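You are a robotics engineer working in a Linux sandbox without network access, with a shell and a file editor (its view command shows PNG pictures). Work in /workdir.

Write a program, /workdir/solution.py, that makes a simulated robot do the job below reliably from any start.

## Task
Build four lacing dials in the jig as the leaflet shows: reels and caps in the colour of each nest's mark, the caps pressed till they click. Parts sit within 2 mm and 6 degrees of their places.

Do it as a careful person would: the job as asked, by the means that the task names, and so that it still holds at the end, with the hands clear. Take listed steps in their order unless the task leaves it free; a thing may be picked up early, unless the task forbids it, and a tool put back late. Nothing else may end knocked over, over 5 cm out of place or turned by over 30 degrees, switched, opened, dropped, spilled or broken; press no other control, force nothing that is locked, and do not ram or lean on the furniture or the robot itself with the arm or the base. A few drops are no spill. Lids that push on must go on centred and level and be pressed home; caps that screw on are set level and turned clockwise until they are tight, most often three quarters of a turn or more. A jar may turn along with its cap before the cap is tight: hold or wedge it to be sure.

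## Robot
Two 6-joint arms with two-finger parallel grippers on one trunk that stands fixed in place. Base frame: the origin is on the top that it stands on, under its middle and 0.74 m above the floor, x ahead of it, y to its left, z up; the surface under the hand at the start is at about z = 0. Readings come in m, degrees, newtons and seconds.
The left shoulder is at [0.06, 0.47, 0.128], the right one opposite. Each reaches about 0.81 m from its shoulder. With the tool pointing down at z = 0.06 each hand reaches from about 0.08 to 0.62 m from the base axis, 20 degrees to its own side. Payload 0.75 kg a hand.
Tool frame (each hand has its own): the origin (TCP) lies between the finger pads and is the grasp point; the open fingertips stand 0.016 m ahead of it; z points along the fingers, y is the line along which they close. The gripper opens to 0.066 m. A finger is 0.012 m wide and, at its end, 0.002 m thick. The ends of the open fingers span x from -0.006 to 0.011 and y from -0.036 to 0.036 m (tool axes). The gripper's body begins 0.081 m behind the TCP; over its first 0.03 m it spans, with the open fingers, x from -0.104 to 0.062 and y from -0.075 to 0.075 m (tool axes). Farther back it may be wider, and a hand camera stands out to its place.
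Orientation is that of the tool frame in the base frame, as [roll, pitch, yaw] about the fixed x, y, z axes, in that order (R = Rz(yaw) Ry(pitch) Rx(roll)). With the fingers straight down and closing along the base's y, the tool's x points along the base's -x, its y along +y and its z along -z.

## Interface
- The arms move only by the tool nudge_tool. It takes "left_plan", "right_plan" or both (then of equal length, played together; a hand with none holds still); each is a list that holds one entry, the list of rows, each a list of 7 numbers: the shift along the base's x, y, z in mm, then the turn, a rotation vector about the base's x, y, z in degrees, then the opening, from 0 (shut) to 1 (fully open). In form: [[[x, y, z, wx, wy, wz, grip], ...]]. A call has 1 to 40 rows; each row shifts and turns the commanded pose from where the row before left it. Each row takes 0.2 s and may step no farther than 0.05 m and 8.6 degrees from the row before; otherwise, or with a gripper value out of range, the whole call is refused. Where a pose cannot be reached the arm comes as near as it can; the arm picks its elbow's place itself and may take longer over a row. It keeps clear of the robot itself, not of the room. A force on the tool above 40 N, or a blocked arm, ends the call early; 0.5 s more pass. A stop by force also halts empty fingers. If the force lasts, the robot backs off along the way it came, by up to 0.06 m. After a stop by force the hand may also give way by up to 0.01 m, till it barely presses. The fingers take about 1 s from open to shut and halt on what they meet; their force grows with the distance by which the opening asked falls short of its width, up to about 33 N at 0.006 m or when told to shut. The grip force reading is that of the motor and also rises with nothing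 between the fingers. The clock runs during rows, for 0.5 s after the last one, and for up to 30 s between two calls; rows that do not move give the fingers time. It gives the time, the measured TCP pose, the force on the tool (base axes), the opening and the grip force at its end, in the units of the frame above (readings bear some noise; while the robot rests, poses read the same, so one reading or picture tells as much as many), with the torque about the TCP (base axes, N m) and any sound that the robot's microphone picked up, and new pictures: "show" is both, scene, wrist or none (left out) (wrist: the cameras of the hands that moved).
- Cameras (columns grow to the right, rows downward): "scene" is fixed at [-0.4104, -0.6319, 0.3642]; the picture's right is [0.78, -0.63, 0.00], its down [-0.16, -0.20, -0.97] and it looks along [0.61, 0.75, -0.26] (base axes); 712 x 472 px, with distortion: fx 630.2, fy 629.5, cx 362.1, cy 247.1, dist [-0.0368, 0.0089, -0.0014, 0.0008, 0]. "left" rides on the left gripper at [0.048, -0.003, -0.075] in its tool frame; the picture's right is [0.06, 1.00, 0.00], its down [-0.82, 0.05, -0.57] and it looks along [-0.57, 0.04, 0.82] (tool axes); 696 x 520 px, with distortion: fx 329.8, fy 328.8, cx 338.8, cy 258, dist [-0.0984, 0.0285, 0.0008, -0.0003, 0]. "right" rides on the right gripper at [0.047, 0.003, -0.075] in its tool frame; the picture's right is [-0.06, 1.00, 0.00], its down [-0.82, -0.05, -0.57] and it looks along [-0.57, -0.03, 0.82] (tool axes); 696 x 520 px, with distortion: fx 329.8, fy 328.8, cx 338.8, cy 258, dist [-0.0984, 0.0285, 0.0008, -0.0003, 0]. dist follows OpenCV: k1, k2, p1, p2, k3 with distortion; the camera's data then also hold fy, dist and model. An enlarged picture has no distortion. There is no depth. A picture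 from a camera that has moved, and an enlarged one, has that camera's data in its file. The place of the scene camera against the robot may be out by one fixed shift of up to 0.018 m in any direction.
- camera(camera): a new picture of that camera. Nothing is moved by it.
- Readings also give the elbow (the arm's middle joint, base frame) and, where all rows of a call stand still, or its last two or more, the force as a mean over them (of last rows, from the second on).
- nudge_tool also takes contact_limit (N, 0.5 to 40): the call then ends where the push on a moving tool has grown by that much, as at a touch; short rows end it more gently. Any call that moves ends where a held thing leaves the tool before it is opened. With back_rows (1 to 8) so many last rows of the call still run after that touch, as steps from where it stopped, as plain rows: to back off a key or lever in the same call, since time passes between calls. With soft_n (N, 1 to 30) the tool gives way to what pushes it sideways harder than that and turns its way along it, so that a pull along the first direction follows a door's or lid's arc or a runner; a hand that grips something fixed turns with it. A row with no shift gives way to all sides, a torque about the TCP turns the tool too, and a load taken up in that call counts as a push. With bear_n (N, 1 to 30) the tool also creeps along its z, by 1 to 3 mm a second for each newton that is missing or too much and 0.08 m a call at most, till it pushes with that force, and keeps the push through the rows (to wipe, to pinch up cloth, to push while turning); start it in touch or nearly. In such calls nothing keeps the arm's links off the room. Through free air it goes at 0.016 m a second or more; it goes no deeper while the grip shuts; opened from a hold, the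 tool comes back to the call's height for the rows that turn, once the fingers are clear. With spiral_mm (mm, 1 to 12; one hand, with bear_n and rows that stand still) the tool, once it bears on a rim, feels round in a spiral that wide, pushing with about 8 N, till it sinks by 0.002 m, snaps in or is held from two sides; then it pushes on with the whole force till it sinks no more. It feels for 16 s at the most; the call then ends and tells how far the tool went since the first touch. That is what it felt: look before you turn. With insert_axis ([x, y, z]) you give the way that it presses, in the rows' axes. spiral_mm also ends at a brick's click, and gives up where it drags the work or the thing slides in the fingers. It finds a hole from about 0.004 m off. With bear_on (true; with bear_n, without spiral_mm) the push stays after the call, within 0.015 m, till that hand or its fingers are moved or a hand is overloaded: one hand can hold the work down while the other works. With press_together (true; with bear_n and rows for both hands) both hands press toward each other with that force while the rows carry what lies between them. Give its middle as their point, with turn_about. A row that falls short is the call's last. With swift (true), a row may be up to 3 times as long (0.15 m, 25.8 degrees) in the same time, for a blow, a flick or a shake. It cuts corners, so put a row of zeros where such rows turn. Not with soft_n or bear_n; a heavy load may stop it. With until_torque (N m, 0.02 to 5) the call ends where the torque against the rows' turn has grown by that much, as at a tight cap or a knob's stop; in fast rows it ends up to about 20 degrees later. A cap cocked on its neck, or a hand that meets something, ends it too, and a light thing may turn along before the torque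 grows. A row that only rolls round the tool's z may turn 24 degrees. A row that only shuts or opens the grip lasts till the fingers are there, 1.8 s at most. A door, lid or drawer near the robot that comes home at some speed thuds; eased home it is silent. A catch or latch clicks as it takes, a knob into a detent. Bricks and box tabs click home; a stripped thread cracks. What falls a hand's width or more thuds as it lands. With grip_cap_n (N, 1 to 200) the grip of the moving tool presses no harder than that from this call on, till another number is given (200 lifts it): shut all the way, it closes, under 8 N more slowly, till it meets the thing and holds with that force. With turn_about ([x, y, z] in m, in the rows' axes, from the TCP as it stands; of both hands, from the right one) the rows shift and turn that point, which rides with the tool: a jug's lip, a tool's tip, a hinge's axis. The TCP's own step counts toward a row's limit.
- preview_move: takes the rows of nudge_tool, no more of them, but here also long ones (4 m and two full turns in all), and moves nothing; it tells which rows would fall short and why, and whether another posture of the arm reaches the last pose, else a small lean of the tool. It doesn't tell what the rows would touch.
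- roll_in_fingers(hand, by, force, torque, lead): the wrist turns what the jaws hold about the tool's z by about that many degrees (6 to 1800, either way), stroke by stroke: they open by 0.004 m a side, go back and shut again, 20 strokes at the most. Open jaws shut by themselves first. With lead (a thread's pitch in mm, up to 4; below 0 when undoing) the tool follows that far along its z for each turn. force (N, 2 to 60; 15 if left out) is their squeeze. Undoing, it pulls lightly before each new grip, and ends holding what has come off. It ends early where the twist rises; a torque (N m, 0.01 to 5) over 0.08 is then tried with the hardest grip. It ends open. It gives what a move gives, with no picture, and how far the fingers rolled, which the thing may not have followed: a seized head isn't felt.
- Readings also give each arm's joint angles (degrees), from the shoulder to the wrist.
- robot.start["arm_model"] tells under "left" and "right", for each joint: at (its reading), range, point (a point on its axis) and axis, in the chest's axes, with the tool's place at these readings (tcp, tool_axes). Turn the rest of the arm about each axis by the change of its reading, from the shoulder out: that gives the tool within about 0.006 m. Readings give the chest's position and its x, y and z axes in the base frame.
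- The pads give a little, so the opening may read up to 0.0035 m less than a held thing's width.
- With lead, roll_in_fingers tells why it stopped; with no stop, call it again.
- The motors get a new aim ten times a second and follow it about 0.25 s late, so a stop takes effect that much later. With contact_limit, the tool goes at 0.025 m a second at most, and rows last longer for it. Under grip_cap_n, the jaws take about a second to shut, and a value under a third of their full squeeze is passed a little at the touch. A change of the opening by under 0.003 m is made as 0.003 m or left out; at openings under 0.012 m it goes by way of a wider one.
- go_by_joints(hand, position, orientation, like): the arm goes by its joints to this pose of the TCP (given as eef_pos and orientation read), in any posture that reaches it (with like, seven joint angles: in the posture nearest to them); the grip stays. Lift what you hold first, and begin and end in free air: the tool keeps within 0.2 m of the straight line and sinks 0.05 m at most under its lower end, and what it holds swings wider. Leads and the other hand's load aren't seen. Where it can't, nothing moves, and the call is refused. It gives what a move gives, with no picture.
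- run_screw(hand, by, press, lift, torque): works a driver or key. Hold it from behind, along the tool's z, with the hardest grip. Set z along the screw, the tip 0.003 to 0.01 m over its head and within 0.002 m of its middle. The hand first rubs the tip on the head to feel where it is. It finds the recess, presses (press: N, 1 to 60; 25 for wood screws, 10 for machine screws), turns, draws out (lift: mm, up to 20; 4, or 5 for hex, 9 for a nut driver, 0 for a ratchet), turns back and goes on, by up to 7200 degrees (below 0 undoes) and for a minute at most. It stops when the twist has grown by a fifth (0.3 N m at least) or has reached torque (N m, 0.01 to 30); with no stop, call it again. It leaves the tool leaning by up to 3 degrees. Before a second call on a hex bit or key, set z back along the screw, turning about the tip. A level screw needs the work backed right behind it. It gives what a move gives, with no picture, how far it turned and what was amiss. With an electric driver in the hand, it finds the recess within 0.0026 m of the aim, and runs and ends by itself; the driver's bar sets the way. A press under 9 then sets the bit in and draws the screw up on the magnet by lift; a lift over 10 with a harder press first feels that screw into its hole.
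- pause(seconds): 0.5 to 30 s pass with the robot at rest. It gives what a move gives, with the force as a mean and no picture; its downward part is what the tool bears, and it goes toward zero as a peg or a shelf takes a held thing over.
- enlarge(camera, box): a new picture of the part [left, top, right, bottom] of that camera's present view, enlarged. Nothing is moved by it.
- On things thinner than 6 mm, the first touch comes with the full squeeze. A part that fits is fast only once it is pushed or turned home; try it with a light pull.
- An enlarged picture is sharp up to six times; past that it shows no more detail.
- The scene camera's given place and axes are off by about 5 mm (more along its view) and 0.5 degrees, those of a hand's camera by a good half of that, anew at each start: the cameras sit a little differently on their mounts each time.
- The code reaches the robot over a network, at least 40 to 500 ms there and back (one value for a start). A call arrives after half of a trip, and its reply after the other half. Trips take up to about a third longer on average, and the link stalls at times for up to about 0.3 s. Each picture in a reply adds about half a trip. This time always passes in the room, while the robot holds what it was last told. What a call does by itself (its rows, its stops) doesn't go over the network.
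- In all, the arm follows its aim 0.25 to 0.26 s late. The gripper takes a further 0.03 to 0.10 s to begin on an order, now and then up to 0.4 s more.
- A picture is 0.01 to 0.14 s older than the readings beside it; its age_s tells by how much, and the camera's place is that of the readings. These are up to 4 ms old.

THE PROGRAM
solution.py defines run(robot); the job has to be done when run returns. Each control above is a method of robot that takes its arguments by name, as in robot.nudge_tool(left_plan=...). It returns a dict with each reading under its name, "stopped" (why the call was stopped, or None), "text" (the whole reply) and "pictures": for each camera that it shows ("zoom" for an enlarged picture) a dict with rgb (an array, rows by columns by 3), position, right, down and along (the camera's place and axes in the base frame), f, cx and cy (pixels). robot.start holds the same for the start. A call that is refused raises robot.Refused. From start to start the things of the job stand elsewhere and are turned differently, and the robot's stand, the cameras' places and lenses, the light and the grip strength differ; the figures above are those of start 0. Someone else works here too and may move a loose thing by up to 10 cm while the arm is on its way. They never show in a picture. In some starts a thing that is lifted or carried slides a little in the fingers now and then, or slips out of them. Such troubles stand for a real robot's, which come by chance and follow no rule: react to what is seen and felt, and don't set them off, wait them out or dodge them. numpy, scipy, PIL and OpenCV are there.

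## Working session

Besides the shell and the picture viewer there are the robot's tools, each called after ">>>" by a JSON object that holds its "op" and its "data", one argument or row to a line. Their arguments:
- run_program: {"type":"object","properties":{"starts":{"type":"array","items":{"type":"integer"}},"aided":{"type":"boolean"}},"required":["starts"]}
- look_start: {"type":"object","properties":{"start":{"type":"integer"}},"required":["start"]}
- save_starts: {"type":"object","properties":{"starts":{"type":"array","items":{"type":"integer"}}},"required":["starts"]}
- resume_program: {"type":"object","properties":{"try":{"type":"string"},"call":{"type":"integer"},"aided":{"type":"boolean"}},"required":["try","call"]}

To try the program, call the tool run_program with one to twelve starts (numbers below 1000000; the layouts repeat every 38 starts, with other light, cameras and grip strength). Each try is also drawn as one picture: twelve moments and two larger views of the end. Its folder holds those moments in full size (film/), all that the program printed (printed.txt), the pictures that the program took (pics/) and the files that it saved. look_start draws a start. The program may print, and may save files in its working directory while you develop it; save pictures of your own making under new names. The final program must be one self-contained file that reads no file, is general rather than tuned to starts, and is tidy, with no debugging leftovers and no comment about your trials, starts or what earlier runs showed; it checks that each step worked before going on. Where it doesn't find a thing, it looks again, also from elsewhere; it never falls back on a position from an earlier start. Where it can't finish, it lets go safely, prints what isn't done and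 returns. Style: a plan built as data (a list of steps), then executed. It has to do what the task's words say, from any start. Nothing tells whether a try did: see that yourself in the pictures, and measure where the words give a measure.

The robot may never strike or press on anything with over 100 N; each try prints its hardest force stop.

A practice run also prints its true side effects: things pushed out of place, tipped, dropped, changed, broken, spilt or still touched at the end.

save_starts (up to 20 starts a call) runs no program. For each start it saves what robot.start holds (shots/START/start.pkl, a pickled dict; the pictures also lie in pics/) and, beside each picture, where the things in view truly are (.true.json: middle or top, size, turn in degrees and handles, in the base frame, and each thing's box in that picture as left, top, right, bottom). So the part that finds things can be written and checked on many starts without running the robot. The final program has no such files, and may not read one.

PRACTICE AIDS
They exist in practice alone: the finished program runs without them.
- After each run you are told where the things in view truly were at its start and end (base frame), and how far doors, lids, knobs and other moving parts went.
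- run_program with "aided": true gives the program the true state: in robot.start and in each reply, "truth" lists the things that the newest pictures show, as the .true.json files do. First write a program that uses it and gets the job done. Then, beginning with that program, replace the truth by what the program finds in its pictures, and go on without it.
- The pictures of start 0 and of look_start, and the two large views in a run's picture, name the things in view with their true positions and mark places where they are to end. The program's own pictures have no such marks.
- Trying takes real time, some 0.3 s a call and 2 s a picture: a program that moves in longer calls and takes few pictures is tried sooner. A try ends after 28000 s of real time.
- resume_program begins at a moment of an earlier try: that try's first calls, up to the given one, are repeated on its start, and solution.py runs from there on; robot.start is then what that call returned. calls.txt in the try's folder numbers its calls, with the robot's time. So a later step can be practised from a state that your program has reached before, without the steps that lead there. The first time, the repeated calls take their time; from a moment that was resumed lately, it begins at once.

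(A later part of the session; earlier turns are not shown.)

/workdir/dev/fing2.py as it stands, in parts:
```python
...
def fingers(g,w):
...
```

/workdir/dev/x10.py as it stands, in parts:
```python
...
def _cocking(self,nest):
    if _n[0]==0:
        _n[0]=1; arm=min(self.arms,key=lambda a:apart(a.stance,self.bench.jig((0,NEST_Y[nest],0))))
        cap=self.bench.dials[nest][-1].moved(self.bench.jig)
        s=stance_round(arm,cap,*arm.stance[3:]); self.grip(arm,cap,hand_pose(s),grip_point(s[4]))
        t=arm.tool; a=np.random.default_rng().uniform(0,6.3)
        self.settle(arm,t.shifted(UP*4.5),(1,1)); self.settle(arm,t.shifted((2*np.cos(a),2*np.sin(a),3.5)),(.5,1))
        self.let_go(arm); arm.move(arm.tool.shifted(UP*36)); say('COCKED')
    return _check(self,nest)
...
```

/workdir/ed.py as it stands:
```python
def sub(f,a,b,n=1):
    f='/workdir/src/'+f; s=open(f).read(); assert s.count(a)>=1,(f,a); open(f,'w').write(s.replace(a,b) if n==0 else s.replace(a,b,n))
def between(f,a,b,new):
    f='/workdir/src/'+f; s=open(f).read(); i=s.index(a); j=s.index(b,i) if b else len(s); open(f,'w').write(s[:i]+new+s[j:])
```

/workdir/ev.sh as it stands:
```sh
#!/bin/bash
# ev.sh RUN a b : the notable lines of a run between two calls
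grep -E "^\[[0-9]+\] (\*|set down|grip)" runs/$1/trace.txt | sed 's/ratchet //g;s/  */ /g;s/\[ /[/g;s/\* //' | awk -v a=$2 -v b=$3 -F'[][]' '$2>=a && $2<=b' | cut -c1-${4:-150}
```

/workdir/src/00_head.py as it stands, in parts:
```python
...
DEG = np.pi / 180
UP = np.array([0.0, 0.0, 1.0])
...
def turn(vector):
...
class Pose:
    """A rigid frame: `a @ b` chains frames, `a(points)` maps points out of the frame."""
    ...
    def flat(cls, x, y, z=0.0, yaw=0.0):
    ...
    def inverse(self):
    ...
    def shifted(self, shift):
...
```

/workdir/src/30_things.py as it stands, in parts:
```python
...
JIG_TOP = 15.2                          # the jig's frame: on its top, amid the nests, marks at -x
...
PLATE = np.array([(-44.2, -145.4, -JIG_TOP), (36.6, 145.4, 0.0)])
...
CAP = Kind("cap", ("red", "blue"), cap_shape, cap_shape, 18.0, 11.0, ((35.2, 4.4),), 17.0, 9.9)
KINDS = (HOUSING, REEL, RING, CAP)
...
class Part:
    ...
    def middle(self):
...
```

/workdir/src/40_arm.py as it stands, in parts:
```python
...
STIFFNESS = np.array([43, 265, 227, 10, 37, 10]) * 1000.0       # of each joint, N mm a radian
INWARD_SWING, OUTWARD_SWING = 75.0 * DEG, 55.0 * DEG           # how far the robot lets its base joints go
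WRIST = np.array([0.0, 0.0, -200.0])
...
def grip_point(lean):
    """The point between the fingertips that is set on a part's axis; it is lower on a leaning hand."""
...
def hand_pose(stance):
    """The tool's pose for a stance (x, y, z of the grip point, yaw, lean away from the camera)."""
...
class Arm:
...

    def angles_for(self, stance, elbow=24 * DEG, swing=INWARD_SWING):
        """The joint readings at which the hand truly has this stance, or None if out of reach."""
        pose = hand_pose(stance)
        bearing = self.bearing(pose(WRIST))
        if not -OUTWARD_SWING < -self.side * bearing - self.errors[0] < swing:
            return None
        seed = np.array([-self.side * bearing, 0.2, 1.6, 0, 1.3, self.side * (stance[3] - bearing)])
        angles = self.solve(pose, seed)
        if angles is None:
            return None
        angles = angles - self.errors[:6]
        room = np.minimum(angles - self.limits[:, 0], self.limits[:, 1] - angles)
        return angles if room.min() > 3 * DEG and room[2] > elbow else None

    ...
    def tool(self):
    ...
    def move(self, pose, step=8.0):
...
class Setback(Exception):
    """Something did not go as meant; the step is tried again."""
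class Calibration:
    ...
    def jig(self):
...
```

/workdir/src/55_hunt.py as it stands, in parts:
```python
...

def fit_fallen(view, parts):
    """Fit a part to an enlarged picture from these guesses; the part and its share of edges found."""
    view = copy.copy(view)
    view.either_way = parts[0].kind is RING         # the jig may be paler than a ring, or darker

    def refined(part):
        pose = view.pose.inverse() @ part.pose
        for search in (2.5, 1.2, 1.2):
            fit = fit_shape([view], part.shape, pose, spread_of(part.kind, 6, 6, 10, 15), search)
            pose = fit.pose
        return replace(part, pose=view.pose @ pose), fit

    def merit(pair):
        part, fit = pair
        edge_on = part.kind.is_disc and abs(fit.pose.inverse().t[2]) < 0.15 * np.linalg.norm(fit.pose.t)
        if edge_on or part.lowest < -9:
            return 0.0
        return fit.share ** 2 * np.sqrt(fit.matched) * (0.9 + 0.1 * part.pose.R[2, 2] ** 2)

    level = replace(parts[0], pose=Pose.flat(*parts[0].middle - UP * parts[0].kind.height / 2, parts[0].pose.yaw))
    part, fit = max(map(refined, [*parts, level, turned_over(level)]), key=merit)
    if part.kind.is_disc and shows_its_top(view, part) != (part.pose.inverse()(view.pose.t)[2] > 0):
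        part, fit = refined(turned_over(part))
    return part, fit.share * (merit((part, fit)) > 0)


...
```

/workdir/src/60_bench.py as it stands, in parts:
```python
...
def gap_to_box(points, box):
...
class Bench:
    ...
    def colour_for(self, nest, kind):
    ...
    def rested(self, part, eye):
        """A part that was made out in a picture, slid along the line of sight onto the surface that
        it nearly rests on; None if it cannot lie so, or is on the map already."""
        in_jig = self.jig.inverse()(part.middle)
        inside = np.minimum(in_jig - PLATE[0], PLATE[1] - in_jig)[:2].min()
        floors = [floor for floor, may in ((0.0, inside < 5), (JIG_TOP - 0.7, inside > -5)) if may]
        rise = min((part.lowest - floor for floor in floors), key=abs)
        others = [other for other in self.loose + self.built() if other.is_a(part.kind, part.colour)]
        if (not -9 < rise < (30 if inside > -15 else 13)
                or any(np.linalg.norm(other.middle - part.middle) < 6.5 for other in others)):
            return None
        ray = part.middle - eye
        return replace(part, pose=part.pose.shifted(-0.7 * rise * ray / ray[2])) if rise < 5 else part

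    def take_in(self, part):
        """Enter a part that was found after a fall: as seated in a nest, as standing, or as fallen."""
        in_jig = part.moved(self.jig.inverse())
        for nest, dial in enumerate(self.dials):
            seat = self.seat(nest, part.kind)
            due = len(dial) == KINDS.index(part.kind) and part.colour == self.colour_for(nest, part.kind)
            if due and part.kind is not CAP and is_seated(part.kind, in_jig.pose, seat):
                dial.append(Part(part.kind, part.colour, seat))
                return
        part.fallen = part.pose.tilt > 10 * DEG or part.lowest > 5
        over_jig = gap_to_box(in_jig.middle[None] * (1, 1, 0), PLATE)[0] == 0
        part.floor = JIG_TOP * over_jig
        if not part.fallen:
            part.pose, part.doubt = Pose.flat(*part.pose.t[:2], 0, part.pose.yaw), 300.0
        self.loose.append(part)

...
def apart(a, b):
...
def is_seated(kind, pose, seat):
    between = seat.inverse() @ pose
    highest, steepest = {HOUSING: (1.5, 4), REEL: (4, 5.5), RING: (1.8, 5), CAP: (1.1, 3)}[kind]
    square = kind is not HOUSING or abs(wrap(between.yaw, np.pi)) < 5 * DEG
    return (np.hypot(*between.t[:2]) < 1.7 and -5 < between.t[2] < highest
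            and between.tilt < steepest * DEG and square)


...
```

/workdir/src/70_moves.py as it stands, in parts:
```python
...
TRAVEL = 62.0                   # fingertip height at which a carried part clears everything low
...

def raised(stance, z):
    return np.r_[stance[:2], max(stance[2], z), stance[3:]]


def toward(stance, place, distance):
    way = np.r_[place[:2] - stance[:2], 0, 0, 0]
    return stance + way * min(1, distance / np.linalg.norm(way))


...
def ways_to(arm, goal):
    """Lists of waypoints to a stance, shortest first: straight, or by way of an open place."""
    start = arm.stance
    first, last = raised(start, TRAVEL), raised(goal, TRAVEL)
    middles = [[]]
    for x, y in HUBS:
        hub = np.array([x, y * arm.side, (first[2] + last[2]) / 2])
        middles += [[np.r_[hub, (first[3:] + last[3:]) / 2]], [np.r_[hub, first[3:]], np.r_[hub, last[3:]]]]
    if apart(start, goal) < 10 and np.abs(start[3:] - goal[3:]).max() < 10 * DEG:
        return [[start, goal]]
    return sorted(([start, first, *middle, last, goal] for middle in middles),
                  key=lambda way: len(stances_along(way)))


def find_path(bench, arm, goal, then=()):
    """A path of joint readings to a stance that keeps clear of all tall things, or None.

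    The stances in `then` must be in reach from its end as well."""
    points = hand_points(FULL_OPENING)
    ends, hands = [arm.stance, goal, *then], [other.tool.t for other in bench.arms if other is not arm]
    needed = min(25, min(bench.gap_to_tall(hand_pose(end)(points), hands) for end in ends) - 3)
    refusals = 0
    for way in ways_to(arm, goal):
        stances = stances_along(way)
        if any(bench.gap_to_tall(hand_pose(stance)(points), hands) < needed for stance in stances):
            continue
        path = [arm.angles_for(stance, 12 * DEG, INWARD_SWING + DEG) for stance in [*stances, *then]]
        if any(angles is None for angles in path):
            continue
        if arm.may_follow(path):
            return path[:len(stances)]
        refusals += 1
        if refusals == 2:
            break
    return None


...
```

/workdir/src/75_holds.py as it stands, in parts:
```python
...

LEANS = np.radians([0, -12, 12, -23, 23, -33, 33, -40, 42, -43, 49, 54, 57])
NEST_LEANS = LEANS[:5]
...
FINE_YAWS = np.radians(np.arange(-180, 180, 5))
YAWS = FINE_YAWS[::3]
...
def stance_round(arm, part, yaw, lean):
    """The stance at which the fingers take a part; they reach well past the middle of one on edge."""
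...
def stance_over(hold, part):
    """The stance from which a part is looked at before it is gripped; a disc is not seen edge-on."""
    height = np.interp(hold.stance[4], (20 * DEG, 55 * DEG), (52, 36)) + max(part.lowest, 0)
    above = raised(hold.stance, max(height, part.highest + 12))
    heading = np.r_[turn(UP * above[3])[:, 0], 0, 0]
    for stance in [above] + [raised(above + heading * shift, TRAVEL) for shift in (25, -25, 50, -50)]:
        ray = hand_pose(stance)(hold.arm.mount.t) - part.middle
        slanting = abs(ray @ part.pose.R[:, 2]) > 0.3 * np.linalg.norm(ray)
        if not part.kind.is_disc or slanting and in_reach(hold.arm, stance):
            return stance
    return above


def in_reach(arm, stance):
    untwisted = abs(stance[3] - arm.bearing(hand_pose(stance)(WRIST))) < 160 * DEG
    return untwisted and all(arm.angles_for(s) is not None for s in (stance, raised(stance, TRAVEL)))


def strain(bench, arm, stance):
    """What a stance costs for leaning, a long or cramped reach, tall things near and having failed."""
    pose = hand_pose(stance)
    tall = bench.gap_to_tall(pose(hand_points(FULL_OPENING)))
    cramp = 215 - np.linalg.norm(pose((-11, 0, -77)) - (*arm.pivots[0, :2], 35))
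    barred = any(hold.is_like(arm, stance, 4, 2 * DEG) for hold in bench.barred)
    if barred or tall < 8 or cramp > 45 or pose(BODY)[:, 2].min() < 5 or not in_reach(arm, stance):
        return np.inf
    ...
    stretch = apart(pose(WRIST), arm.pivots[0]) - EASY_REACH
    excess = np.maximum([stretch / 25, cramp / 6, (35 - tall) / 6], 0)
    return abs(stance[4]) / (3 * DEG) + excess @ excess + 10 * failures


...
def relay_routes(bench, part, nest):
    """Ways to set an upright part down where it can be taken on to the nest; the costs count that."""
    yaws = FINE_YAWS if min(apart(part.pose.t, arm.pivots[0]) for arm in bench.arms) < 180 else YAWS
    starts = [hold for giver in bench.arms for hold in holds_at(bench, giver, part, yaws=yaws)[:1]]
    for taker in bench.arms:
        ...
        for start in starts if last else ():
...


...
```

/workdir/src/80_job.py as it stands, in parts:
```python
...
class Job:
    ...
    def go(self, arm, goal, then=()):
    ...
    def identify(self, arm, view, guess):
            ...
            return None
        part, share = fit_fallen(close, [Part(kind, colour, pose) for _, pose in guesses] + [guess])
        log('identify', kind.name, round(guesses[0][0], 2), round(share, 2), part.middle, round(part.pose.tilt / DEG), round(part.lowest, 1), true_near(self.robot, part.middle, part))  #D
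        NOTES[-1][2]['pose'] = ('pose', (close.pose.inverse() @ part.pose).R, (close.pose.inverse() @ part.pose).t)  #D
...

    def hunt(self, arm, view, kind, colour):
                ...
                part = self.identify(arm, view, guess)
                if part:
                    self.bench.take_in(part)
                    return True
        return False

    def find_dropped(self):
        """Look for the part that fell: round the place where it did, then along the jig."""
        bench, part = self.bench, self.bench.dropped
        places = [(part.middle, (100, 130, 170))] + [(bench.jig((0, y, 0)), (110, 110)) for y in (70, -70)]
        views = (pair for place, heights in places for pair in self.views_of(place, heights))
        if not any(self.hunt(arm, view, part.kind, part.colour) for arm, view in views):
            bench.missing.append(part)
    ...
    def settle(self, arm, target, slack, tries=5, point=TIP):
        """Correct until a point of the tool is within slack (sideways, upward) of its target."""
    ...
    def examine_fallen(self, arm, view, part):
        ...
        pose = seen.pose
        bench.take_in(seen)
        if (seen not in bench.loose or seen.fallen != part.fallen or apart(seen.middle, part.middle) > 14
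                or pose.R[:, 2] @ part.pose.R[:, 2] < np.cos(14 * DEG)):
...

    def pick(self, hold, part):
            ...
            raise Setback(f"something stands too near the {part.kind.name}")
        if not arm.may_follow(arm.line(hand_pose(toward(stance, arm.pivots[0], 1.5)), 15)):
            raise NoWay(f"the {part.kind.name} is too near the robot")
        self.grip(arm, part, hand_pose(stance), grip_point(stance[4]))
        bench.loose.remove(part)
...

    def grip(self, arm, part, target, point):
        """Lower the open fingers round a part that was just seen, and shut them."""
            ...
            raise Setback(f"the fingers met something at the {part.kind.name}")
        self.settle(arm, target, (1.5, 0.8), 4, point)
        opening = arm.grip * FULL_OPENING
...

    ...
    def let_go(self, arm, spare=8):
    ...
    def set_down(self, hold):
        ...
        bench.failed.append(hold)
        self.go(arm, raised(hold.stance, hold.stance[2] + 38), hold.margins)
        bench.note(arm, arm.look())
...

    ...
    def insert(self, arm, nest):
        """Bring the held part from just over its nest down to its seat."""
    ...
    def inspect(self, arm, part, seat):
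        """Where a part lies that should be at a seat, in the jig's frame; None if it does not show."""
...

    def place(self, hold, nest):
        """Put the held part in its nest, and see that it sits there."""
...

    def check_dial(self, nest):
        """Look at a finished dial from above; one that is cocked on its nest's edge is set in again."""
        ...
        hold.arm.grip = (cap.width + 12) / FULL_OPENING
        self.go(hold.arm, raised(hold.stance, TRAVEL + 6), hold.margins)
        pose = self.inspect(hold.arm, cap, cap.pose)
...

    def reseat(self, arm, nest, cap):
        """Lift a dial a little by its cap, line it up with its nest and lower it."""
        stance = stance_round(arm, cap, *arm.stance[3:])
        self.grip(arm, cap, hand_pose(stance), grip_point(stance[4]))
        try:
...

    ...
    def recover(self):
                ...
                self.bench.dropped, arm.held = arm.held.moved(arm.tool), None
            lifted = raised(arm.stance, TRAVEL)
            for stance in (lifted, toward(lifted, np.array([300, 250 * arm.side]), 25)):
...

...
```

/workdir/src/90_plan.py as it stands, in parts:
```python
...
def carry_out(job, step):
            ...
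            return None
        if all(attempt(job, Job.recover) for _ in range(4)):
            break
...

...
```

```bash
cd /workdir && python3 - <<'E'
from ed import *
import re
between('70_moves.py','def raised(','def toward','''def raised(arm, stance, z):
    """A stance lifted to a height; near the arm's base, which bulges, it backs along the fingers."""
    rise = max(z - stance[2], 0)
    back = min(rise, 50) * np.tan(stance[4]) * (apart(stance, arm.pivots[0]) < 145)
    return stance + np.r_[-back * turn(UP * stance[3])[:2, 0], rise, 0, 0]


''')
sub('70_moves.py','raised(start, TRAVEL), raised(goal, TRAVEL)','raised(arm, start, TRAVEL), raised(arm, goal, TRAVEL)')
sub('75_holds.py','(stance, raised(stance, TRAVEL))','(stance, raised(arm, stance, TRAVEL))')
sub('75_holds.py','raised(hold.stance, max(','raised(hold.arm, hold.stance, max(')
sub('75_holds.py','''    for stance in [above] + [raised(above + heading * shift, TRAVEL) for shift in (25, -25, 50, -50)]:
''','''    beside = [raised(hold.arm, above + heading * shift, TRAVEL) for shift in (25, -25, 50, -50)]
    for stance in [above, *beside]:
''')
sub('80_job.py','raised(hold.stance, hold.stance[2]','raised(arm, hold.stance, hold.stance[2]',0)
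sub('80_job.py','raised(hold.stance, TRAVEL + 6)','raised(hold.arm, hold.stance, TRAVEL + 6)')
sub('80_job.py','raised(arm.stance, TRAVEL)','raised(arm, arm.stance, TRAVEL)')
sub('80_job.py','self.grip(arm, part, hand_pose(stance), grip_point(stance[4]))','self.grip(arm, part, stance)')
sub('80_job.py','self.grip(arm, cap, hand_pose(stance), grip_point(stance[4]))','self.grip(arm, cap, stance)')
sub('80_job.py','''        stance = stance_round(arm, cap, *arm.stance[3:])
        self.grip(arm, cap, stance)''','''        self.grip(arm, cap, stance_round(arm, cap, *arm.stance[3:]))''')
between('80_job.py','    def grip(self','        self.settle(arm, target, (1.5, 0.8)','''    def grip(self, arm, part, stance):
        """Lower the open fingers round a part that was just seen, and shut them."""
        over, near, target = (hand_pose(raised(arm, stance, z)) for z in (part.highest + 5, stance[2] + 3, 0))
        point = grip_point(stance[4])
        self.settle(arm, over, (2.2, 4), point=point)
        if self.settle(arm, near, (1.8, 2), 3, point)[2] > 3.0:
            raise Setback(f"the fingers met something at the {part.kind.name}")
''')
sub('80_job.py','hand_pose(toward(stance, arm.pivots[0], 1.5)), 15)','hand_pose(toward(stance, arm.pivots[0], 1.5)), 8)')
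sub('40_arm.py','75.0 * DEG, 55.0 * DEG ','76.0 * DEG, 60.0 * DEG ')
sub('40_arm.py','''    def angles_for(self, stance, elbow=24 * DEG, swing=INWARD_SWING):
        """The joint readings at which the hand truly has this stance, or None if out of reach."""
        pose = hand_pose(stance)
        bearing = self.bearing(pose(WRIST))
        if not -OUTWARD_SWING < -self.side * bearing - self.errors[0] < swing:
            return None
''','''    def swing(self, pose):
        """How far the base joint is turned inward with the tool at a pose."""
        return -self.side * self.bearing(pose(WRIST)) - self.errors[0]

    def angles_for(self, stance, elbow=24 * DEG, swing=INWARD_SWING):
        """The joint readings at which the hand truly has this stance, or None if out of reach."""
        pose = hand_pose(stance)
        bearing = self.bearing(pose(WRIST))
        if not -OUTWARD_SWING < self.swing(pose) < swing:
            return None
''')
sub('75_holds.py','(35 - tall) / 6], 0)','(35 - tall) / 6, arm.swing(pose) / DEG - 73.5], 0)')
sub('75_holds.py','49, 54, 57])','49, 54, 57, 60])')
sub('75_holds.py','''    yaws = FINE_YAWS if min(apart(part.pose.t, arm.pivots[0]) for arm in bench.arms) < 180 else YAWS
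''','')
sub('75_holds.py','yaws=yaws)[:1]]','yaws=FINE_YAWS)[:1]]')
# B: housing in its nest
sub('60_bench.py','< 5 * DEG\n','< 12 * DEG\n')
between('60_bench.py','    def take_in(self','        part.fallen = part.pose.tilt','''    def nest_of(self, part):
        """The nest in which a part is due next, if it lies about there; else None."""
        in_jig = self.jig.inverse() @ part.pose
        for nest, dial in enumerate(self.dials):
            due = len(dial) == KINDS.index(part.kind) and part.colour == self.colour_for(nest, part.kind)
            if due and apart(in_jig.t, self.seat(nest, part.kind).t) < 7 and in_jig.tilt < 12 * DEG:
                return nest
        return None

    def depth_in_jig(self, point):
        """How far inside the jig's outline a point lies."""
        in_jig = self.jig.inverse()(point)
        return np.minimum(in_jig - PLATE[0], PLATE[1] - in_jig)[:2].min()

    def take_in(self, part):
        """Enter a part that was found after a fall, as standing or as fallen."""
''')
sub('60_bench.py','''        over_jig = gap_to_box(in_jig.middle[None] * (1, 1, 0), PLATE)[0] == 0
        part.floor = JIG_TOP * over_jig
''','''        part.floor = JIG_TOP * (self.depth_in_jig(part.middle) > 0)
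''')
sub('60_bench.py','''        in_jig = self.jig.inverse()(part.middle)
        inside = np.minimum(in_jig - PLATE[0], PLATE[1] - in_jig)[:2].min()
''','''        inside = self.depth_in_jig(part.middle)
''')
sub('55_hunt.py','def fit_fallen(view, parts):','def fit_fallen(view, parts, floor):')
sub('55_hunt.py','part.lowest < -9:','part.lowest < floor - 9:')
sub('80_job.py','''        part, share = fit_fallen(close, [Part(kind, colour, pose) for _, pose in guesses] + [guess])
''','''        floor = JIG_TOP * (self.bench.depth_in_jig(point) > 12)
        part, share = fit_fallen(close, [Part(kind, colour, pose) for _, pose in guesses] + [guess], floor)
''')
sub('80_job.py','''                if part:
                    self.bench.take_in(part)
                    return True
        return False
''','''                if part:
                    self.take_in(arm, part)
                    return True
        return False

    def take_in(self, arm, part):
        """Enter a part that was found after a fall; it may have come to rest in its place."""
        nest = None if part.kind is CAP else self.bench.nest_of(part)
        if nest is None or not self.confirm(arm, part, nest):
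            self.bench.take_in(part)
''')
sub('80_job.py','''        bench.take_in(seen)
        if (seen''','''        self.take_in(arm, seen)
        if (seen''')
between('80_job.py','    def place(self','    def check_dial','''    def confirm(self, arm, part, nest):
        """Whether a part is seen to sit in its place; if so, it counts as part of the dial."""
        seat, dial = self.bench.seat(nest, part.kind), self.bench.dials[nest]
        dial.append(Part(part.kind, part.colour, seat))
        try:
            pose = self.inspect(arm, dial[-1], seat)
        finally:
            part = dial.pop()
        if not (pose and is_seated(part.kind, pose, seat)):
            return False
        dial.append(replace(part, pose=Pose.flat(*(pose.t + seat.t)[:2] / 2, part.kind.seat)))
        return True

    def place(self, hold, nest):
        """Put the held part in its nest, and see that it sits there; a cap is heard to."""
        arm, bench, kind = hold.arm, self.bench, hold.arm.held.kind
        bench.failed.append(hold)
        self.go(arm, raised(arm, hold.stance, hold.stance[2] + kind.entry - kind.seat + 12), hold.margins)
        self.insert(arm, nest)
        part = self.let_go(arm)
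        if kind is CAP:
            bench.dials[nest].append(Part(kind, part.colour, bench.seat(nest, kind)))
        else:
            bench.dropped = part
        for rise in (36, 20):
            arm.move(arm.tool.shifted(UP * rise), step=12)
            if kind is CAP or self.confirm(arm, part, nest):
                bench.dropped = None
                bench.failed.pop()
                return
        raise Setback(f"the {kind.name} does not sit in its place")

''')
E
sed -i 's/self.grip(arm,cap,hand_pose(s),grip_point(s\[4\]))/self.grip(arm,cap,s)/' dev/x10.py; sed -i 's/fit_fallen(\([^)]*\))/fit_fallen(\1)/' dev/c8.py; grep -n "fit_fallen" dev/*.py | cut -c1-200; grep -n "raised(" src/*.py | grep -v "raised(arm\|raised(hold.arm"; ./build.sh dev
```

```text
dev/c8.py:34:        part,share=fit_fallen(v,[Part(kind,n['colour'],q) for _,q in G]+([Part(kind,n['colour'],n['guess'])] if 'guess' in n else []))
2217 solution.py
```

>>> {"op": "run_program", "data": {
  "starts": [14,15,26,12,30,5,3,11],
  "aided": true
}}

```text
start 14: the program ran to its end; ended at 729 s after 590 calls; force stops 0; side effects: none; picture: runs/033_start14/film.png
truly, at the start (base frame, m): dial housing middle [0.04, -0.095, 0.01], turned 30.0 degrees; blue lace reel middle [0.068, 0.056, 0.008], turned 176.0 degrees; ratchet ring middle [0.029, -0.321, 0.004], turned 89.0 degrees; dial housing middle [0.221, 0.194, 0.01], turned 40.0 degrees; blue lace reel middle [0.105, -0.046, 0.008], turned 105.0 degrees; ratchet ring middle [0.166, -0.336, 0.004], turned -61.0 degrees; dial housing middle [0.251, 0.378, 0.01], turned -48.0 degrees; ratchet ring middle [0.044, -0.202, 0.004], turned 9.0 degrees; dial housing middle [0.284, -0.089, 0.01], turned -25.0 degrees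; red lace reel middle [0.247, 0.272, 0.008], turned -131.0 degrees; ratchet ring middle [0.324, -0.386, 0.004], turned -160.0 degrees; blue dial cap middle [0.218, -0.247, 0.006], turned 33.0 degrees; blue dial cap middle [0.321, -0.218, 0.006], turned 138.0 degrees; red dial cap middle [0.149, -0.198, 0.006], turned -38.0 degrees; red dial cap middle [0.413, -0.311, 0.006], turned -92.0 degrees; leaflet middle [0.511, 0.029, 0.133], turned -95.0 degrees
truly, at the end (base frame, m): dial housing middle [0.227, -0.148, 0.023], turned 89.0 degrees; blue lace reel middle [0.227, -0.016, 0.024], turned 157.0 degrees; dial housing middle [0.227, -0.016, 0.023], turned 90.0 degrees; dial housing middle [0.227, 0.05, 0.023], turned -91.0 degrees; red lace reel middle [0.228, -0.148, 0.024], turned -132.0 degrees; dial housing middle [0.227, -0.082, 0.023], turned -90.0 degrees; red lace reel middle [0.227, -0.082, 0.024], turned -43.0 degrees; blue dial cap middle [0.227, -0.016, 0.031], turned 3.0 degrees; blue dial cap middle [0.227, 0.05, 0.031], turned 153.0 degrees; red dial cap middle [0.227, -0.082, 0.031], turned -68.0 degrees; red dial cap middle [0.227, -0.148, 0.031], turned -107.0 degrees
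[76] the housing is not where it was
Four dials are built and their caps have snapped home.
[590] calls 591 pics 150 cpu 83 t [729.4]

start 15: the program ran to its end; ended at 960 s after 673 calls; force stops 0; side effects: none; picture: runs/033_start15/film.png
truly, at the start (base frame, m): dial housing middle [0.267, -0.115, 0.01], turned 155.0 degrees; blue lace reel middle [0.079, -0.232, 0.008], turned -48.0 degrees; ratchet ring middle [0.324, 0.392, 0.004], turned 148.0 degrees; dial housing middle [0.271, -0.244, 0.01], turned -17.0 degrees; blue lace reel middle [0.179, -0.281, 0.008], turned -109.0 degrees; ratchet ring middle [0.265, -0.026, 0.004], turned -93.0 degrees; dial housing middle [0.058, -0.115, 0.01], turned 56.0 degrees; red lace reel middle [-0.002, -0.305, 0.008], turned -107.0 degrees; ratchet ring middle [-0.019, 0.26, 0.004], turned -141.0 degrees; dial housing middle [0.321, -0.371, 0.01], turned 20.0 degrees; red lace reel middle [0.22, -0.179, 0.008], turned -67.0 degrees; ratchet ring middle [0.228, 0.173, 0.004], turned -154.0 degrees; blue dial cap middle [0.296, 0.249, 0.006], turned 28.0 degrees; blue dial cap middle [0.018, 0.104, 0.006], turned 115.0 degrees; red dial cap middle [-0.045, 0.179, 0.006], turned -71.0 degrees; red dial cap middle [0.159, 0.266, 0.006], turned -4.0 degrees
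truly, at the end (base frame, m): dial housing middle [0.123, 0.082, 0.023], turned 91.0 degrees; dial housing middle [0.123, 0.017, 0.023], turned 92.0 degrees; dial housing middle [0.123, 0.148, 0.023], turned -89.0 degrees; dial housing middle [0.123, -0.05, 0.023], turned -89.0 degrees; blue dial cap middle [0.123, -0.05, 0.031], turned -111.0 degrees; blue dial cap middle [0.123, 0.017, 0.031], turned 37.0 degrees; red dial cap middle [0.123, 0.148, 0.031], turned -162.0 degrees; red dial cap middle [0.123, 0.082, 0.031], turned -154.0 degrees
[166] the fingers missed the cap
[171] the cap is not where it was
[534] the dial does not sit in its place
[557] the dial does not sit in its place
[593] the cap is not where it was
[627] the left hand found no way
[629] the left hand found no way
Four dials are built and their caps have snapped home.
[673] calls 674 pics 168 cpu 82 t [960.2]

start 26: the program ran to its end; ended at 759 s after 616 calls; force stops 0; side effects: none; picture: runs/033_start26/film.png
truly, at the start (base frame, m): dial housing middle [0.399, 0.039, 0.01], turned 152.0 degrees; blue lace reel middle [0.381, 0.376, 0.008], turned -38.0 degrees; ratchet ring middle [0.052, -0.179, 0.004], turned 179.0 degrees; dial housing middle [0.219, 0.279, 0.01], turned -28.0 degrees; blue lace reel middle [0.245, 0.404, 0.008], turned 148.0 degrees; ratchet ring middle [0.403, -0.216, 0.004], turned -88.0 degrees; dial housing middle [0.07, 0.309, 0.01], turned -155.0 degrees; red lace reel middle [0.163, 0.242, 0.008], turned 3.0 degrees; ratchet ring middle [0.049, -0.119, 0.004], turned 170.0 degrees; dial housing middle [0.302, 0.247, 0.01], turned 168.0 degrees; red lace reel middle [0.194, 0.576, 0.008], turned 55.0 degrees; ratchet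 ring middle [0.187, -0.125, 0.004], turned 144.0 degrees; blue dial cap middle [0.121, 0.064, 0.006], turned 111.0 degrees; blue dial cap middle [0.481, -0.3, 0.006], turned 76.0 degrees; red dial cap middle [0.4, -0.114, 0.006], turned 31.0 degrees; red dial cap middle [0.083, -0.317, 0.006], turned 78.0 degrees
truly, at the end (base frame, m): dial housing middle [0.277, 0.018, 0.023], turned -90.0 degrees; dial housing middle [0.277, 0.148, 0.023], turned -90.0 degrees; dial housing middle [0.277, -0.049, 0.023], turned 91.0 degrees; dial housing middle [0.277, 0.084, 0.023], turned -90.0 degrees; blue dial cap middle [0.277, 0.148, 0.031], turned 125.0 degrees; blue dial cap middle [0.277, 0.084, 0.031], turned 90.0 degrees; red dial cap middle [0.277, 0.018, 0.031], turned -30.0 degrees; red dial cap middle [0.277, -0.049, 0.031], turned 32.0 degrees; leaflet middle [0.553, 0.116, 0.133], turned -86.0 degrees
[429] the ratchet ring does not sit in its place
[490] the ratchet ring does not sit in its place
Four dials are built and their caps have snapped home.
[616] calls 617 pics 166 cpu 102 t [758.7]

start 12: the program ran to its end; ended at 732 s after 578 calls; force stops 0; side effects: none; picture: runs/033_start12/film.png
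truly, at the start (base frame, m): dial housing middle [0.352, 0.178, 0.01], turned 171.0 degrees; ratchet ring middle [0.232, -0.338, 0.004], turned -64.0 degrees; dial housing middle [0.337, 0.251, 0.01], turned -62.0 degrees; blue lace reel middle [0.267, 0.064, 0.008], turned -143.0 degrees; dial housing middle [0.327, 0.356, 0.01], turned -150.0 degrees; ratchet ring middle [0.241, -0.472, 0.004], turned 23.0 degrees; dial housing middle [0.511, 0.206, 0.01], turned 64.0 degrees; red lace reel middle [0.436, 0.321, 0.008], turned -28.0 degrees; ratchet ring middle [0.238, -0.581, 0.004], turned 79.0 degrees; blue dial cap middle [0.212, -0.196, 0.006], turned -74.0 degrees; blue dial cap middle [0.413, -0.541, 0.006], turned -90.0 degrees; red dial cap middle [0.361, -0.326, 0.006], turned 31.0 degrees; red dial cap middle [0.161, -0.361, 0.006], turned 150.0 degrees; leaflet middle [0.569, -0.085, 0.133], turned -89.0 degrees
truly, at the end (base frame, m): dial housing middle [0.328, -0.132, 0.023], turned 89.0 degrees; dial housing middle [0.327, -0.066, 0.023], turned -89.0 degrees; dial housing middle [0.327, 0.0, 0.023], turned -90.0 degrees; red lace reel middle [0.328, -0.198, 0.024], turned 159.0 degrees; dial housing middle [0.328, -0.198, 0.023], turned -91.0 degrees; red lace reel middle [0.327, -0.132, 0.024], turned -64.0 degrees; blue dial cap middle [0.327, 0.0, 0.031], turned -104.0 degrees; blue dial cap middle [0.327, -0.066, 0.031], turned -90.0 degrees; red dial cap middle [0.328, -0.132, 0.031], turned 17.0 degrees; red dial cap middle [0.328, -0.198, 0.031], turned 106.0 degrees
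Four dials are built and their caps have snapped home.
[578] calls 579 pics 149 cpu 76 t [731.9]

start 30: the program ran to its end; ended at 682 s after 562 calls; force stops 0; side effects: none; picture: runs/033_start30/film.png
truly, at the start (base frame, m): dial housing middle [0.207, -0.19, 0.01], turned -32.0 degrees; blue lace reel middle [0.144, 0.004, 0.008], turned 155.0 degrees; ratchet ring middle [0.335, -0.567, 0.004], turned -142.0 degrees; dial housing middle [0.371, 0.267, 0.01], turned 160.0 degrees; blue lace reel middle [0.366, 0.169, 0.008], turned 55.0 degrees; ratchet ring middle [0.276, -0.296, 0.004], turned -84.0 degrees; dial housing middle [0.284, 0.081, 0.01], turned -170.0 degrees; red lace reel middle [0.174, 0.175, 0.008], turned 146.0 degrees; ratchet ring middle [0.229, -0.381, 0.004], turned -53.0 degrees; dial housing middle [0.234, -0.096, 0.01], turned 94.0 degrees; red lace reel middle [0.211, 0.312, 0.008], turned -20.0 degrees; ratchet ring middle [0.219, -0.463, 0.004], turned 51.0 degrees; blue dial cap middle [0.16, -0.375, 0.006], turned 1.0 degrees; blue dial cap middle [0.447, -0.539, 0.006], turned -64.0 degrees; red dial cap middle [0.332, -0.372, 0.006], turned -106.0 degrees
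truly, at the end (base frame, m): dial housing middle [0.327, -0.132, 0.023], turned -91.0 degrees; blue lace reel middle [0.328, -0.066, 0.024], turned 164.0 degrees; dial housing middle [0.327, 0.0, 0.023], turned 90.0 degrees; dial housing middle [0.327, -0.198, 0.023], turned 89.0 degrees; red lace reel middle [0.327, -0.198, 0.024], turned 138.0 degrees; dial housing middle [0.328, -0.066, 0.023], turned 89.0 degrees; blue dial cap middle [0.328, -0.066, 0.031], turned -73.0 degrees; blue dial cap middle [0.327, 0.0, 0.031], turned -65.0 degrees; red dial cap middle [0.327, -0.132, 0.031], turned -121.0 degrees; red dial cap middle [0.327, -0.198, 0.031], turned 2.0 degrees
Four dials are built and their caps have snapped home.
[562] calls 563 pics 147 cpu 76 t [681.5]

start 5: the program ran to its end; ended at 787 s after 571 calls; force stops 0; side effects: none; picture: runs/033_start5/film.png
truly, at the start (base frame, m): dial housing middle [0.183, -0.083, 0.01], turned 140.0 degrees; blue lace reel middle [0.272, 0.115, 0.008], turned -13.0 degrees; ratchet ring middle [0.119, -0.217, 0.004], turned 172.0 degrees; dial housing middle [0.337, 0.322, 0.01], turned -167.0 degrees; blue lace reel middle [0.27, -0.034, 0.008], turned -97.0 degrees; ratchet ring middle [0.456, -0.591, 0.004], turned 65.0 degrees; dial housing middle [0.128, 0.211, 0.01], turned 52.0 degrees; red lace reel middle [0.248, 0.059, 0.008], turned 70.0 degrees; ratchet ring middle [0.187, -0.419, 0.004], turned 39.0 degrees; dial housing middle [0.146, 0.33, 0.01], turned 58.0 degrees; red lace reel middle [0.36, 0.198, 0.008], turned 54.0 degrees; ratchet ring middle [0.207, -0.162, 0.004], turned 106.0 degrees; blue dial cap middle [0.29, -0.373, 0.006], turned -147.0 degrees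; blue dial cap middle [0.406, -0.386, 0.006], turned -68.0 degrees; red dial cap middle [0.385, -0.14, 0.006], turned -140.0 degrees; red dial cap middle [0.395, -0.469, 0.006], turned -70.0 degrees
truly, at the end (base frame, m): dial housing middle [0.327, -0.066, 0.023], turned 90.0 degrees; dial housing middle [0.328, 0.0, 0.023], turned -91.0 degrees; blue lace reel middle [0.327, -0.067, 0.024], turned -94.0 degrees; dial housing middle [0.328, -0.132, 0.023], turned 89.0 degrees; dial housing middle [0.328, -0.198, 0.023], turned 89.0 degrees; red lace reel middle [0.327, -0.198, 0.024], turned 18.0 degrees; blue dial cap middle [0.328, 0.0, 0.031], turned -162.0 degrees; blue dial cap middle [0.327, -0.066, 0.031], turned -68.0 degrees; red dial cap middle [0.328, -0.132, 0.031], turned -139.0 degrees; red dial cap middle [0.328, -0.198, 0.031], turned -69.0 degrees
[122] the ratchet ring is not where it was
Four dials are built and their caps have snapped home.
[571] calls 572 pics 143 cpu 78 t [786.5]

start 3: the program ran to its end; ended at 819 s after 666 calls; force stops 0; side effects: none; picture: runs/033_start3/film.png
truly, at the start (base frame, m): dial housing middle [0.113, 0.242, 0.01], turned 61.0 degrees; blue lace reel middle [0.21, 0.032, 0.008], turned -59.0 degrees; ratchet ring middle [0.034, -0.318, 0.004], turned 53.0 degrees; dial housing middle [0.298, 0.15, 0.01], turned 77.0 degrees; blue lace reel middle [0.255, -0.058, 0.008], turned -57.0 degrees; ratchet ring middle [0.21, -0.204, 0.004], turned -119.0 degrees; dial housing middle [0.41, 0.328, 0.01], turned 10.0 degrees; red lace reel middle [0.49, 0.271, 0.008], turned -179.0 degrees; ratchet ring middle [0.386, -0.226, 0.004], turned 109.0 degrees; dial housing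 middle [0.386, -0.069, 0.01], turned 102.0 degrees; red lace reel middle [0.096, 0.165, 0.008], turned -73.0 degrees; ratchet ring middle [0.211, -0.466, 0.004], turned 108.0 degrees; blue dial cap middle [0.29, -0.29, 0.006], turned 43.0 degrees; blue dial cap middle [0.109, -0.191, 0.006], turned -25.0 degrees; red dial cap middle [0.271, -0.366, 0.006], turned 47.0 degrees; red dial cap middle [0.475, -0.455, 0.006], turned 9.0 degrees
truly, at the end (base frame, m): dial housing middle [0.327, -0.198, 0.023], turned 90.0 degrees; dial housing middle [0.327, -0.132, 0.023], turned 89.0 degrees; blue lace reel middle [0.328, -0.066, 0.024], turned -86.0 degrees; dial housing middle [0.327, 0.0, 0.023], turned 91.0 degrees; red lace reel middle [0.328, -0.132, 0.024], turned 141.0 degrees; dial housing middle [0.327, -0.066, 0.023], turned 89.0 degrees; red lace reel middle [0.327, -0.199, 0.024], turned -68.0 degrees; blue dial cap middle [0.327, 0.0, 0.031], turned 28.0 degrees; blue dial cap middle [0.327, -0.066, 0.031], turned -54.0 degrees; red dial cap middle [0.327, -0.132, 0.031], turned 32.0 degrees; red dial cap middle [0.327, -0.198, 0.031], turned 9.0 degrees; leaflet middle [0.58, -0.132, 0.133], turned -93.0 degrees
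[75] the housing is not where it was
Four dials are built and their caps have snapped home.
[666] calls 667 pics 159 cpu 110 t [819.1]

start 11: the program ran to its end; ended at 738 s after 596 calls; force stops 0; side effects: none; picture: runs/033_start11/film.png
truly, at the start (base frame, m): dial housing middle [0.18, 0.263, 0.01], turned -140.0 degrees; blue lace reel middle [0.234, 0.406, 0.008], turned -35.0 degrees; ratchet ring middle [0.363, -0.388, 0.004], turned 124.0 degrees; dial housing middle [0.167, 0.077, 0.01], turned -138.0 degrees; blue lace reel middle [0.38, 0.051, 0.008], turned -18.0 degrees; ratchet ring middle [0.071, -0.316, 0.004], turned -19.0 degrees; dial housing middle [0.328, -0.197, 0.01], turned -87.0 degrees; red lace reel middle [0.429, 0.143, 0.008], turned -52.0 degrees; ratchet ring middle [0.263, -0.094, 0.004], turned 42.0 degrees; dial housing middle [0.325, 0.446, 0.01], turned -113.0 degrees; red lace reel middle [0.3, 0.266, 0.008], turned 32.0 degrees; ratchet ring middle [0.313, -0.288, 0.004], turned 11.0 degrees; blue dial cap middle [0.285, -0.446, 0.006], turned -1.0 degrees; blue dial cap middle [0.521, -0.301, 0.006], turned -148.0 degrees; red dial cap middle [0.435, -0.275, 0.006], turned 109.0 degrees; red dial cap middle [0.127, -0.19, 0.006], turned 152.0 degrees
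truly, at the end (base frame, m): dial housing middle [0.327, 0.033, 0.023], turned -91.0 degrees; dial housing middle [0.327, -0.098, 0.023], turned -90.0 degrees; dial housing middle [0.327, -0.032, 0.023], turned -90.0 degrees; dial housing middle [0.327, 0.099, 0.023], turned -91.0 degrees; blue dial cap middle [0.327, 0.033, 0.031], turned -2.0 degrees; blue dial cap middle [0.327, 0.099, 0.031], turned -104.0 degrees; red dial cap middle [0.327, -0.032, 0.031], turned 95.0 degrees; red dial cap middle [0.327, -0.098, 0.031], turned 152.0 degrees
[96] the reel is not where it was
[101] the reel is not where it was
Four dials are built and their caps have snapped home.
[596] calls 597 pics 148 cpu 67 t [738.0]
```

```bash
cd /workdir; ./ev.sh 033_start15 150 176; echo; ./ev.sh 033_start15 520 570; ./ev.sh 033_start15 585 640 190; echo; ./ev.sh 033_start26 405 560; echo; ./ev.sh 033_start11 90 108
```

```text
[154] seated ratc r 1 [0.62 -0.58 -0.35] [0.02 0.68 0.00] 0.87 99 [([122, -48, 28], 56.0, 0, [0.024, 0.032])]
[154] == 0 blue cap left [294 247 3] [-15 23] direct [119 -50 29] [-150 23] 23.5
[165] grip 0.0 24.2 [1.10 0.87 -0.81]
[166] the fingers missed the cap
[168] == 0 blue cap left [294 246 4] [-45 23] direct [119 -50 29] [-150 23] 23.5
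[171] the cap is not where it was
[173] == 0 blue cap left [348 234 3] [-15 23] direct [119 -50 29] [-150 23] 23.1

[526] ! nudge_tool None ['heard: snap']
[534] seated cap l 1 [-1.90 0.39 0.05] [0.25 -0.15 -0.00] 0.96 109 [([124, 17, 31], 40.0, 0, [0.025, 0.036])]
[534] the dial does not sit in its place
[540] seated cap l 0 [-1.59 0.63 -0.14] [0.21 -0.01 -0.00] 0.99 112 [([124, 17, 31], 40.0, 0, [0.025, 0.036])]
[546] grip 34.1 32.1 [-0.18 -0.11 -0.22]
[557] the dial does not sit in its place
[563] seated cap l 0 [-0.90 -0.08 0.60] [0.03 0.12 0.00] 0.96 109 [([123, 17, 31], 37.0, 0, [0.025, 0.036])]
[563] == 2 red cap left [157 264 3] [-30 12] direct [118 82 28] [-180 12] 17.2
[590] seated cap l 1 [-1.08 0.68 0.03] [0.00 0.36 -0.00] 0.97 98 [([123, 82, 31], -154.0, 0, [0.025, 0.036])]
[590] == 3 red cap left [-45 178 4] [-165 57] relay [250 240 3] [-90 57] 69.0
[593] the cap is not where it was
[613] == 3 red cap left [-49 180 4] [-165 57] relay [290 280 3] [0 57] 70.0
[626] grip 34.5 33.1 [0.42 -0.51 -0.39]
[627] ! preview_move None ['left hand would fall short: row 13, 14, 15, 16, 17, 18, 19 (row 13: joint 4, 6 at its end (1 is at the shoulder); short by 0.013 m and 11.0 degrees; another postu
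[627] the left hand found no way
[629] the left hand found no way
[637] set down [1.66 -1.19 0.91] 1.0148390736368922
[639] == 3 red cap left [292 278 3] [-14 12] direct [119 148 28] [-180 12] 15.7

[412] grip 27.3 32.3 [-0.43 -0.40 -1.03]
[426] seated ratc r 1 [0.38 1.93 -0.40] [0.22 0.78 0.00] 0.94 108 [([278, -48, 28], 165.0, 0, [0.024, 0.032])]
[429] seated ratc r 0 [0.41 2.01 -0.46] [0.43 0.88 -0.00] 0.92 104 [([278, -48, 28], 165.0, 0, [0.024, 0.032])]
[429] the ring does not sit in its place
[435] identify ring 0.95 0.97 [283.57 -46.85 27.46] 1 23.8 [([278, -48, 28], 165.0, 0, [0.024, 0.032])]
[437] seated ratc r 0 [0.56 2.15 -0.16] [0.89 1.17 0.00] 0.89 102 [([278, -48, 28], 165.0, 0, [0.024, 0.032])]
[437] == 3 pale ring right [283 -46 26] [65 0] right [159 -190 3] [29 0] 5.5
[441] identify ring 0.92 0.97 [283.50 -46.52 27.02] 1 23.4 [([278, -48, 28], 165.0, 0, [0.024, 0.032])]
[443] seated ratc r 0 [0.39 1.93 -0.57] [-1.63 0.30 -0.00] 0.95 106 [([278, -48, 28], 165.0, 0, [0.024, 0.032])]
[448] grip 27.5 32.9 [-0.41 0.48 -0.68]
[454] set down [0.59 1.17 0.69] 1.5344899313396283
[460] identify ring 0.97 0.94 [162.60 -185.76 4.96] 2 1.2 [([160, -190, 4], 132.0, 0, [0.0, 0.008])]
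[472] grip 27.3 32.9 [0.09 -0.67 -1.50]
[476] held ring [4.40 0.62 20.45] [-1.29 -0.04 -2.76] [0.28 -1.20 -0.00] 0.77 73
[487] seated ratc r 1 [1.11 1.32 -0.40] [0.82 0.58 0.00] 0.9 103 [([278, -48, 28], 74.0, 0, [0.024, 0.032])]
[490] seated ratc r 0 [1.16 1.39 -0.41] [0.99 0.81 0.00] 0.91 101 [([278, -48, 28], 74.0, 0, [0.024, 0.032])]
[490] the ring does not sit in its place
[496] identify ring 0.9 0.95 [283.53 -47.92 27.03] 1 23.5 [([278, -48, 28], 74.0, 0, [0.024, 0.032])]
[498] seated ratc r 0 [1.02 1.32 -0.64] [-0.94 0.77 0.00] 0.91 102 [([278, -48, 28], 74.0, 0, [0.024, 0.032])]
[498] == 1 blue cap right [482 -306 3] [15 12] direct [284 83 28] [29 12] 27.6
[508] grip 34.3 33.2 [-0.35 0.37 -0.08]
[524] ! nudge_tool None ['heard: snap']
[534] seated cap l 1 [-0.35 0.97 0.05] [-0.59 0.08 -0.00] 0.87 87 [([277, 84, 31], 90.0, 0, [0.025, 0.036])]
[546] grip 34.1 33.8 [0.82 -0.45 0.19]
[550] held cap [4.00 0.59 21.97] [-0.73 -0.14 -2.59] [0.74 -0.76 0.00] 0.89 73
[560] ! nudge_tool None ['heard: snap']

[93] seated hous l 1 [0.42 -0.66 -0.28] [-1.51 -0.58 0.25] 0.85 106 [([327, 98, 23], -91.0, 0, [0.013, 0.033])]
[96] the reel is not where it was
[101] the reel is not where it was
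```

```bash
cd /workdir && python3 - <<'E'
from ed import *
sub('60_bench.py','np.hypot(*between.t[:2]) < 1.7','np.hypot(*between.t[:2]) < 3')
sub('40_arm.py','''        return angles if room.min() > 3 * DEG and room[2] > elbow else None''','''        wrist_bent = angles[4] > 10 * DEG
        return angles if room.min() > 3 * DEG and room[2] > elbow and wrist_bent else None''')
sub('70_moves.py','''        middles += [[np.r_[hub, (first[3:] + last[3:]) / 2]], [np.r_[hub, first[3:]], np.r_[hub, last[3:]]]]
''','''        middles.append([np.r_[hub, (first[3:] + last[3:]) / 2]])
        middles += [[np.r_[hub, end[3], end[4] * share] for end in (first, last)] for share in (1, 0)]
''')
sub('70_moves.py','refusals == 2','refusals == 3')
sub('90_plan.py','for _ in range(4)):','for _ in range(8)):')
E
./build.sh dev dev/x8.py
```

```text
2236 solution.py
```

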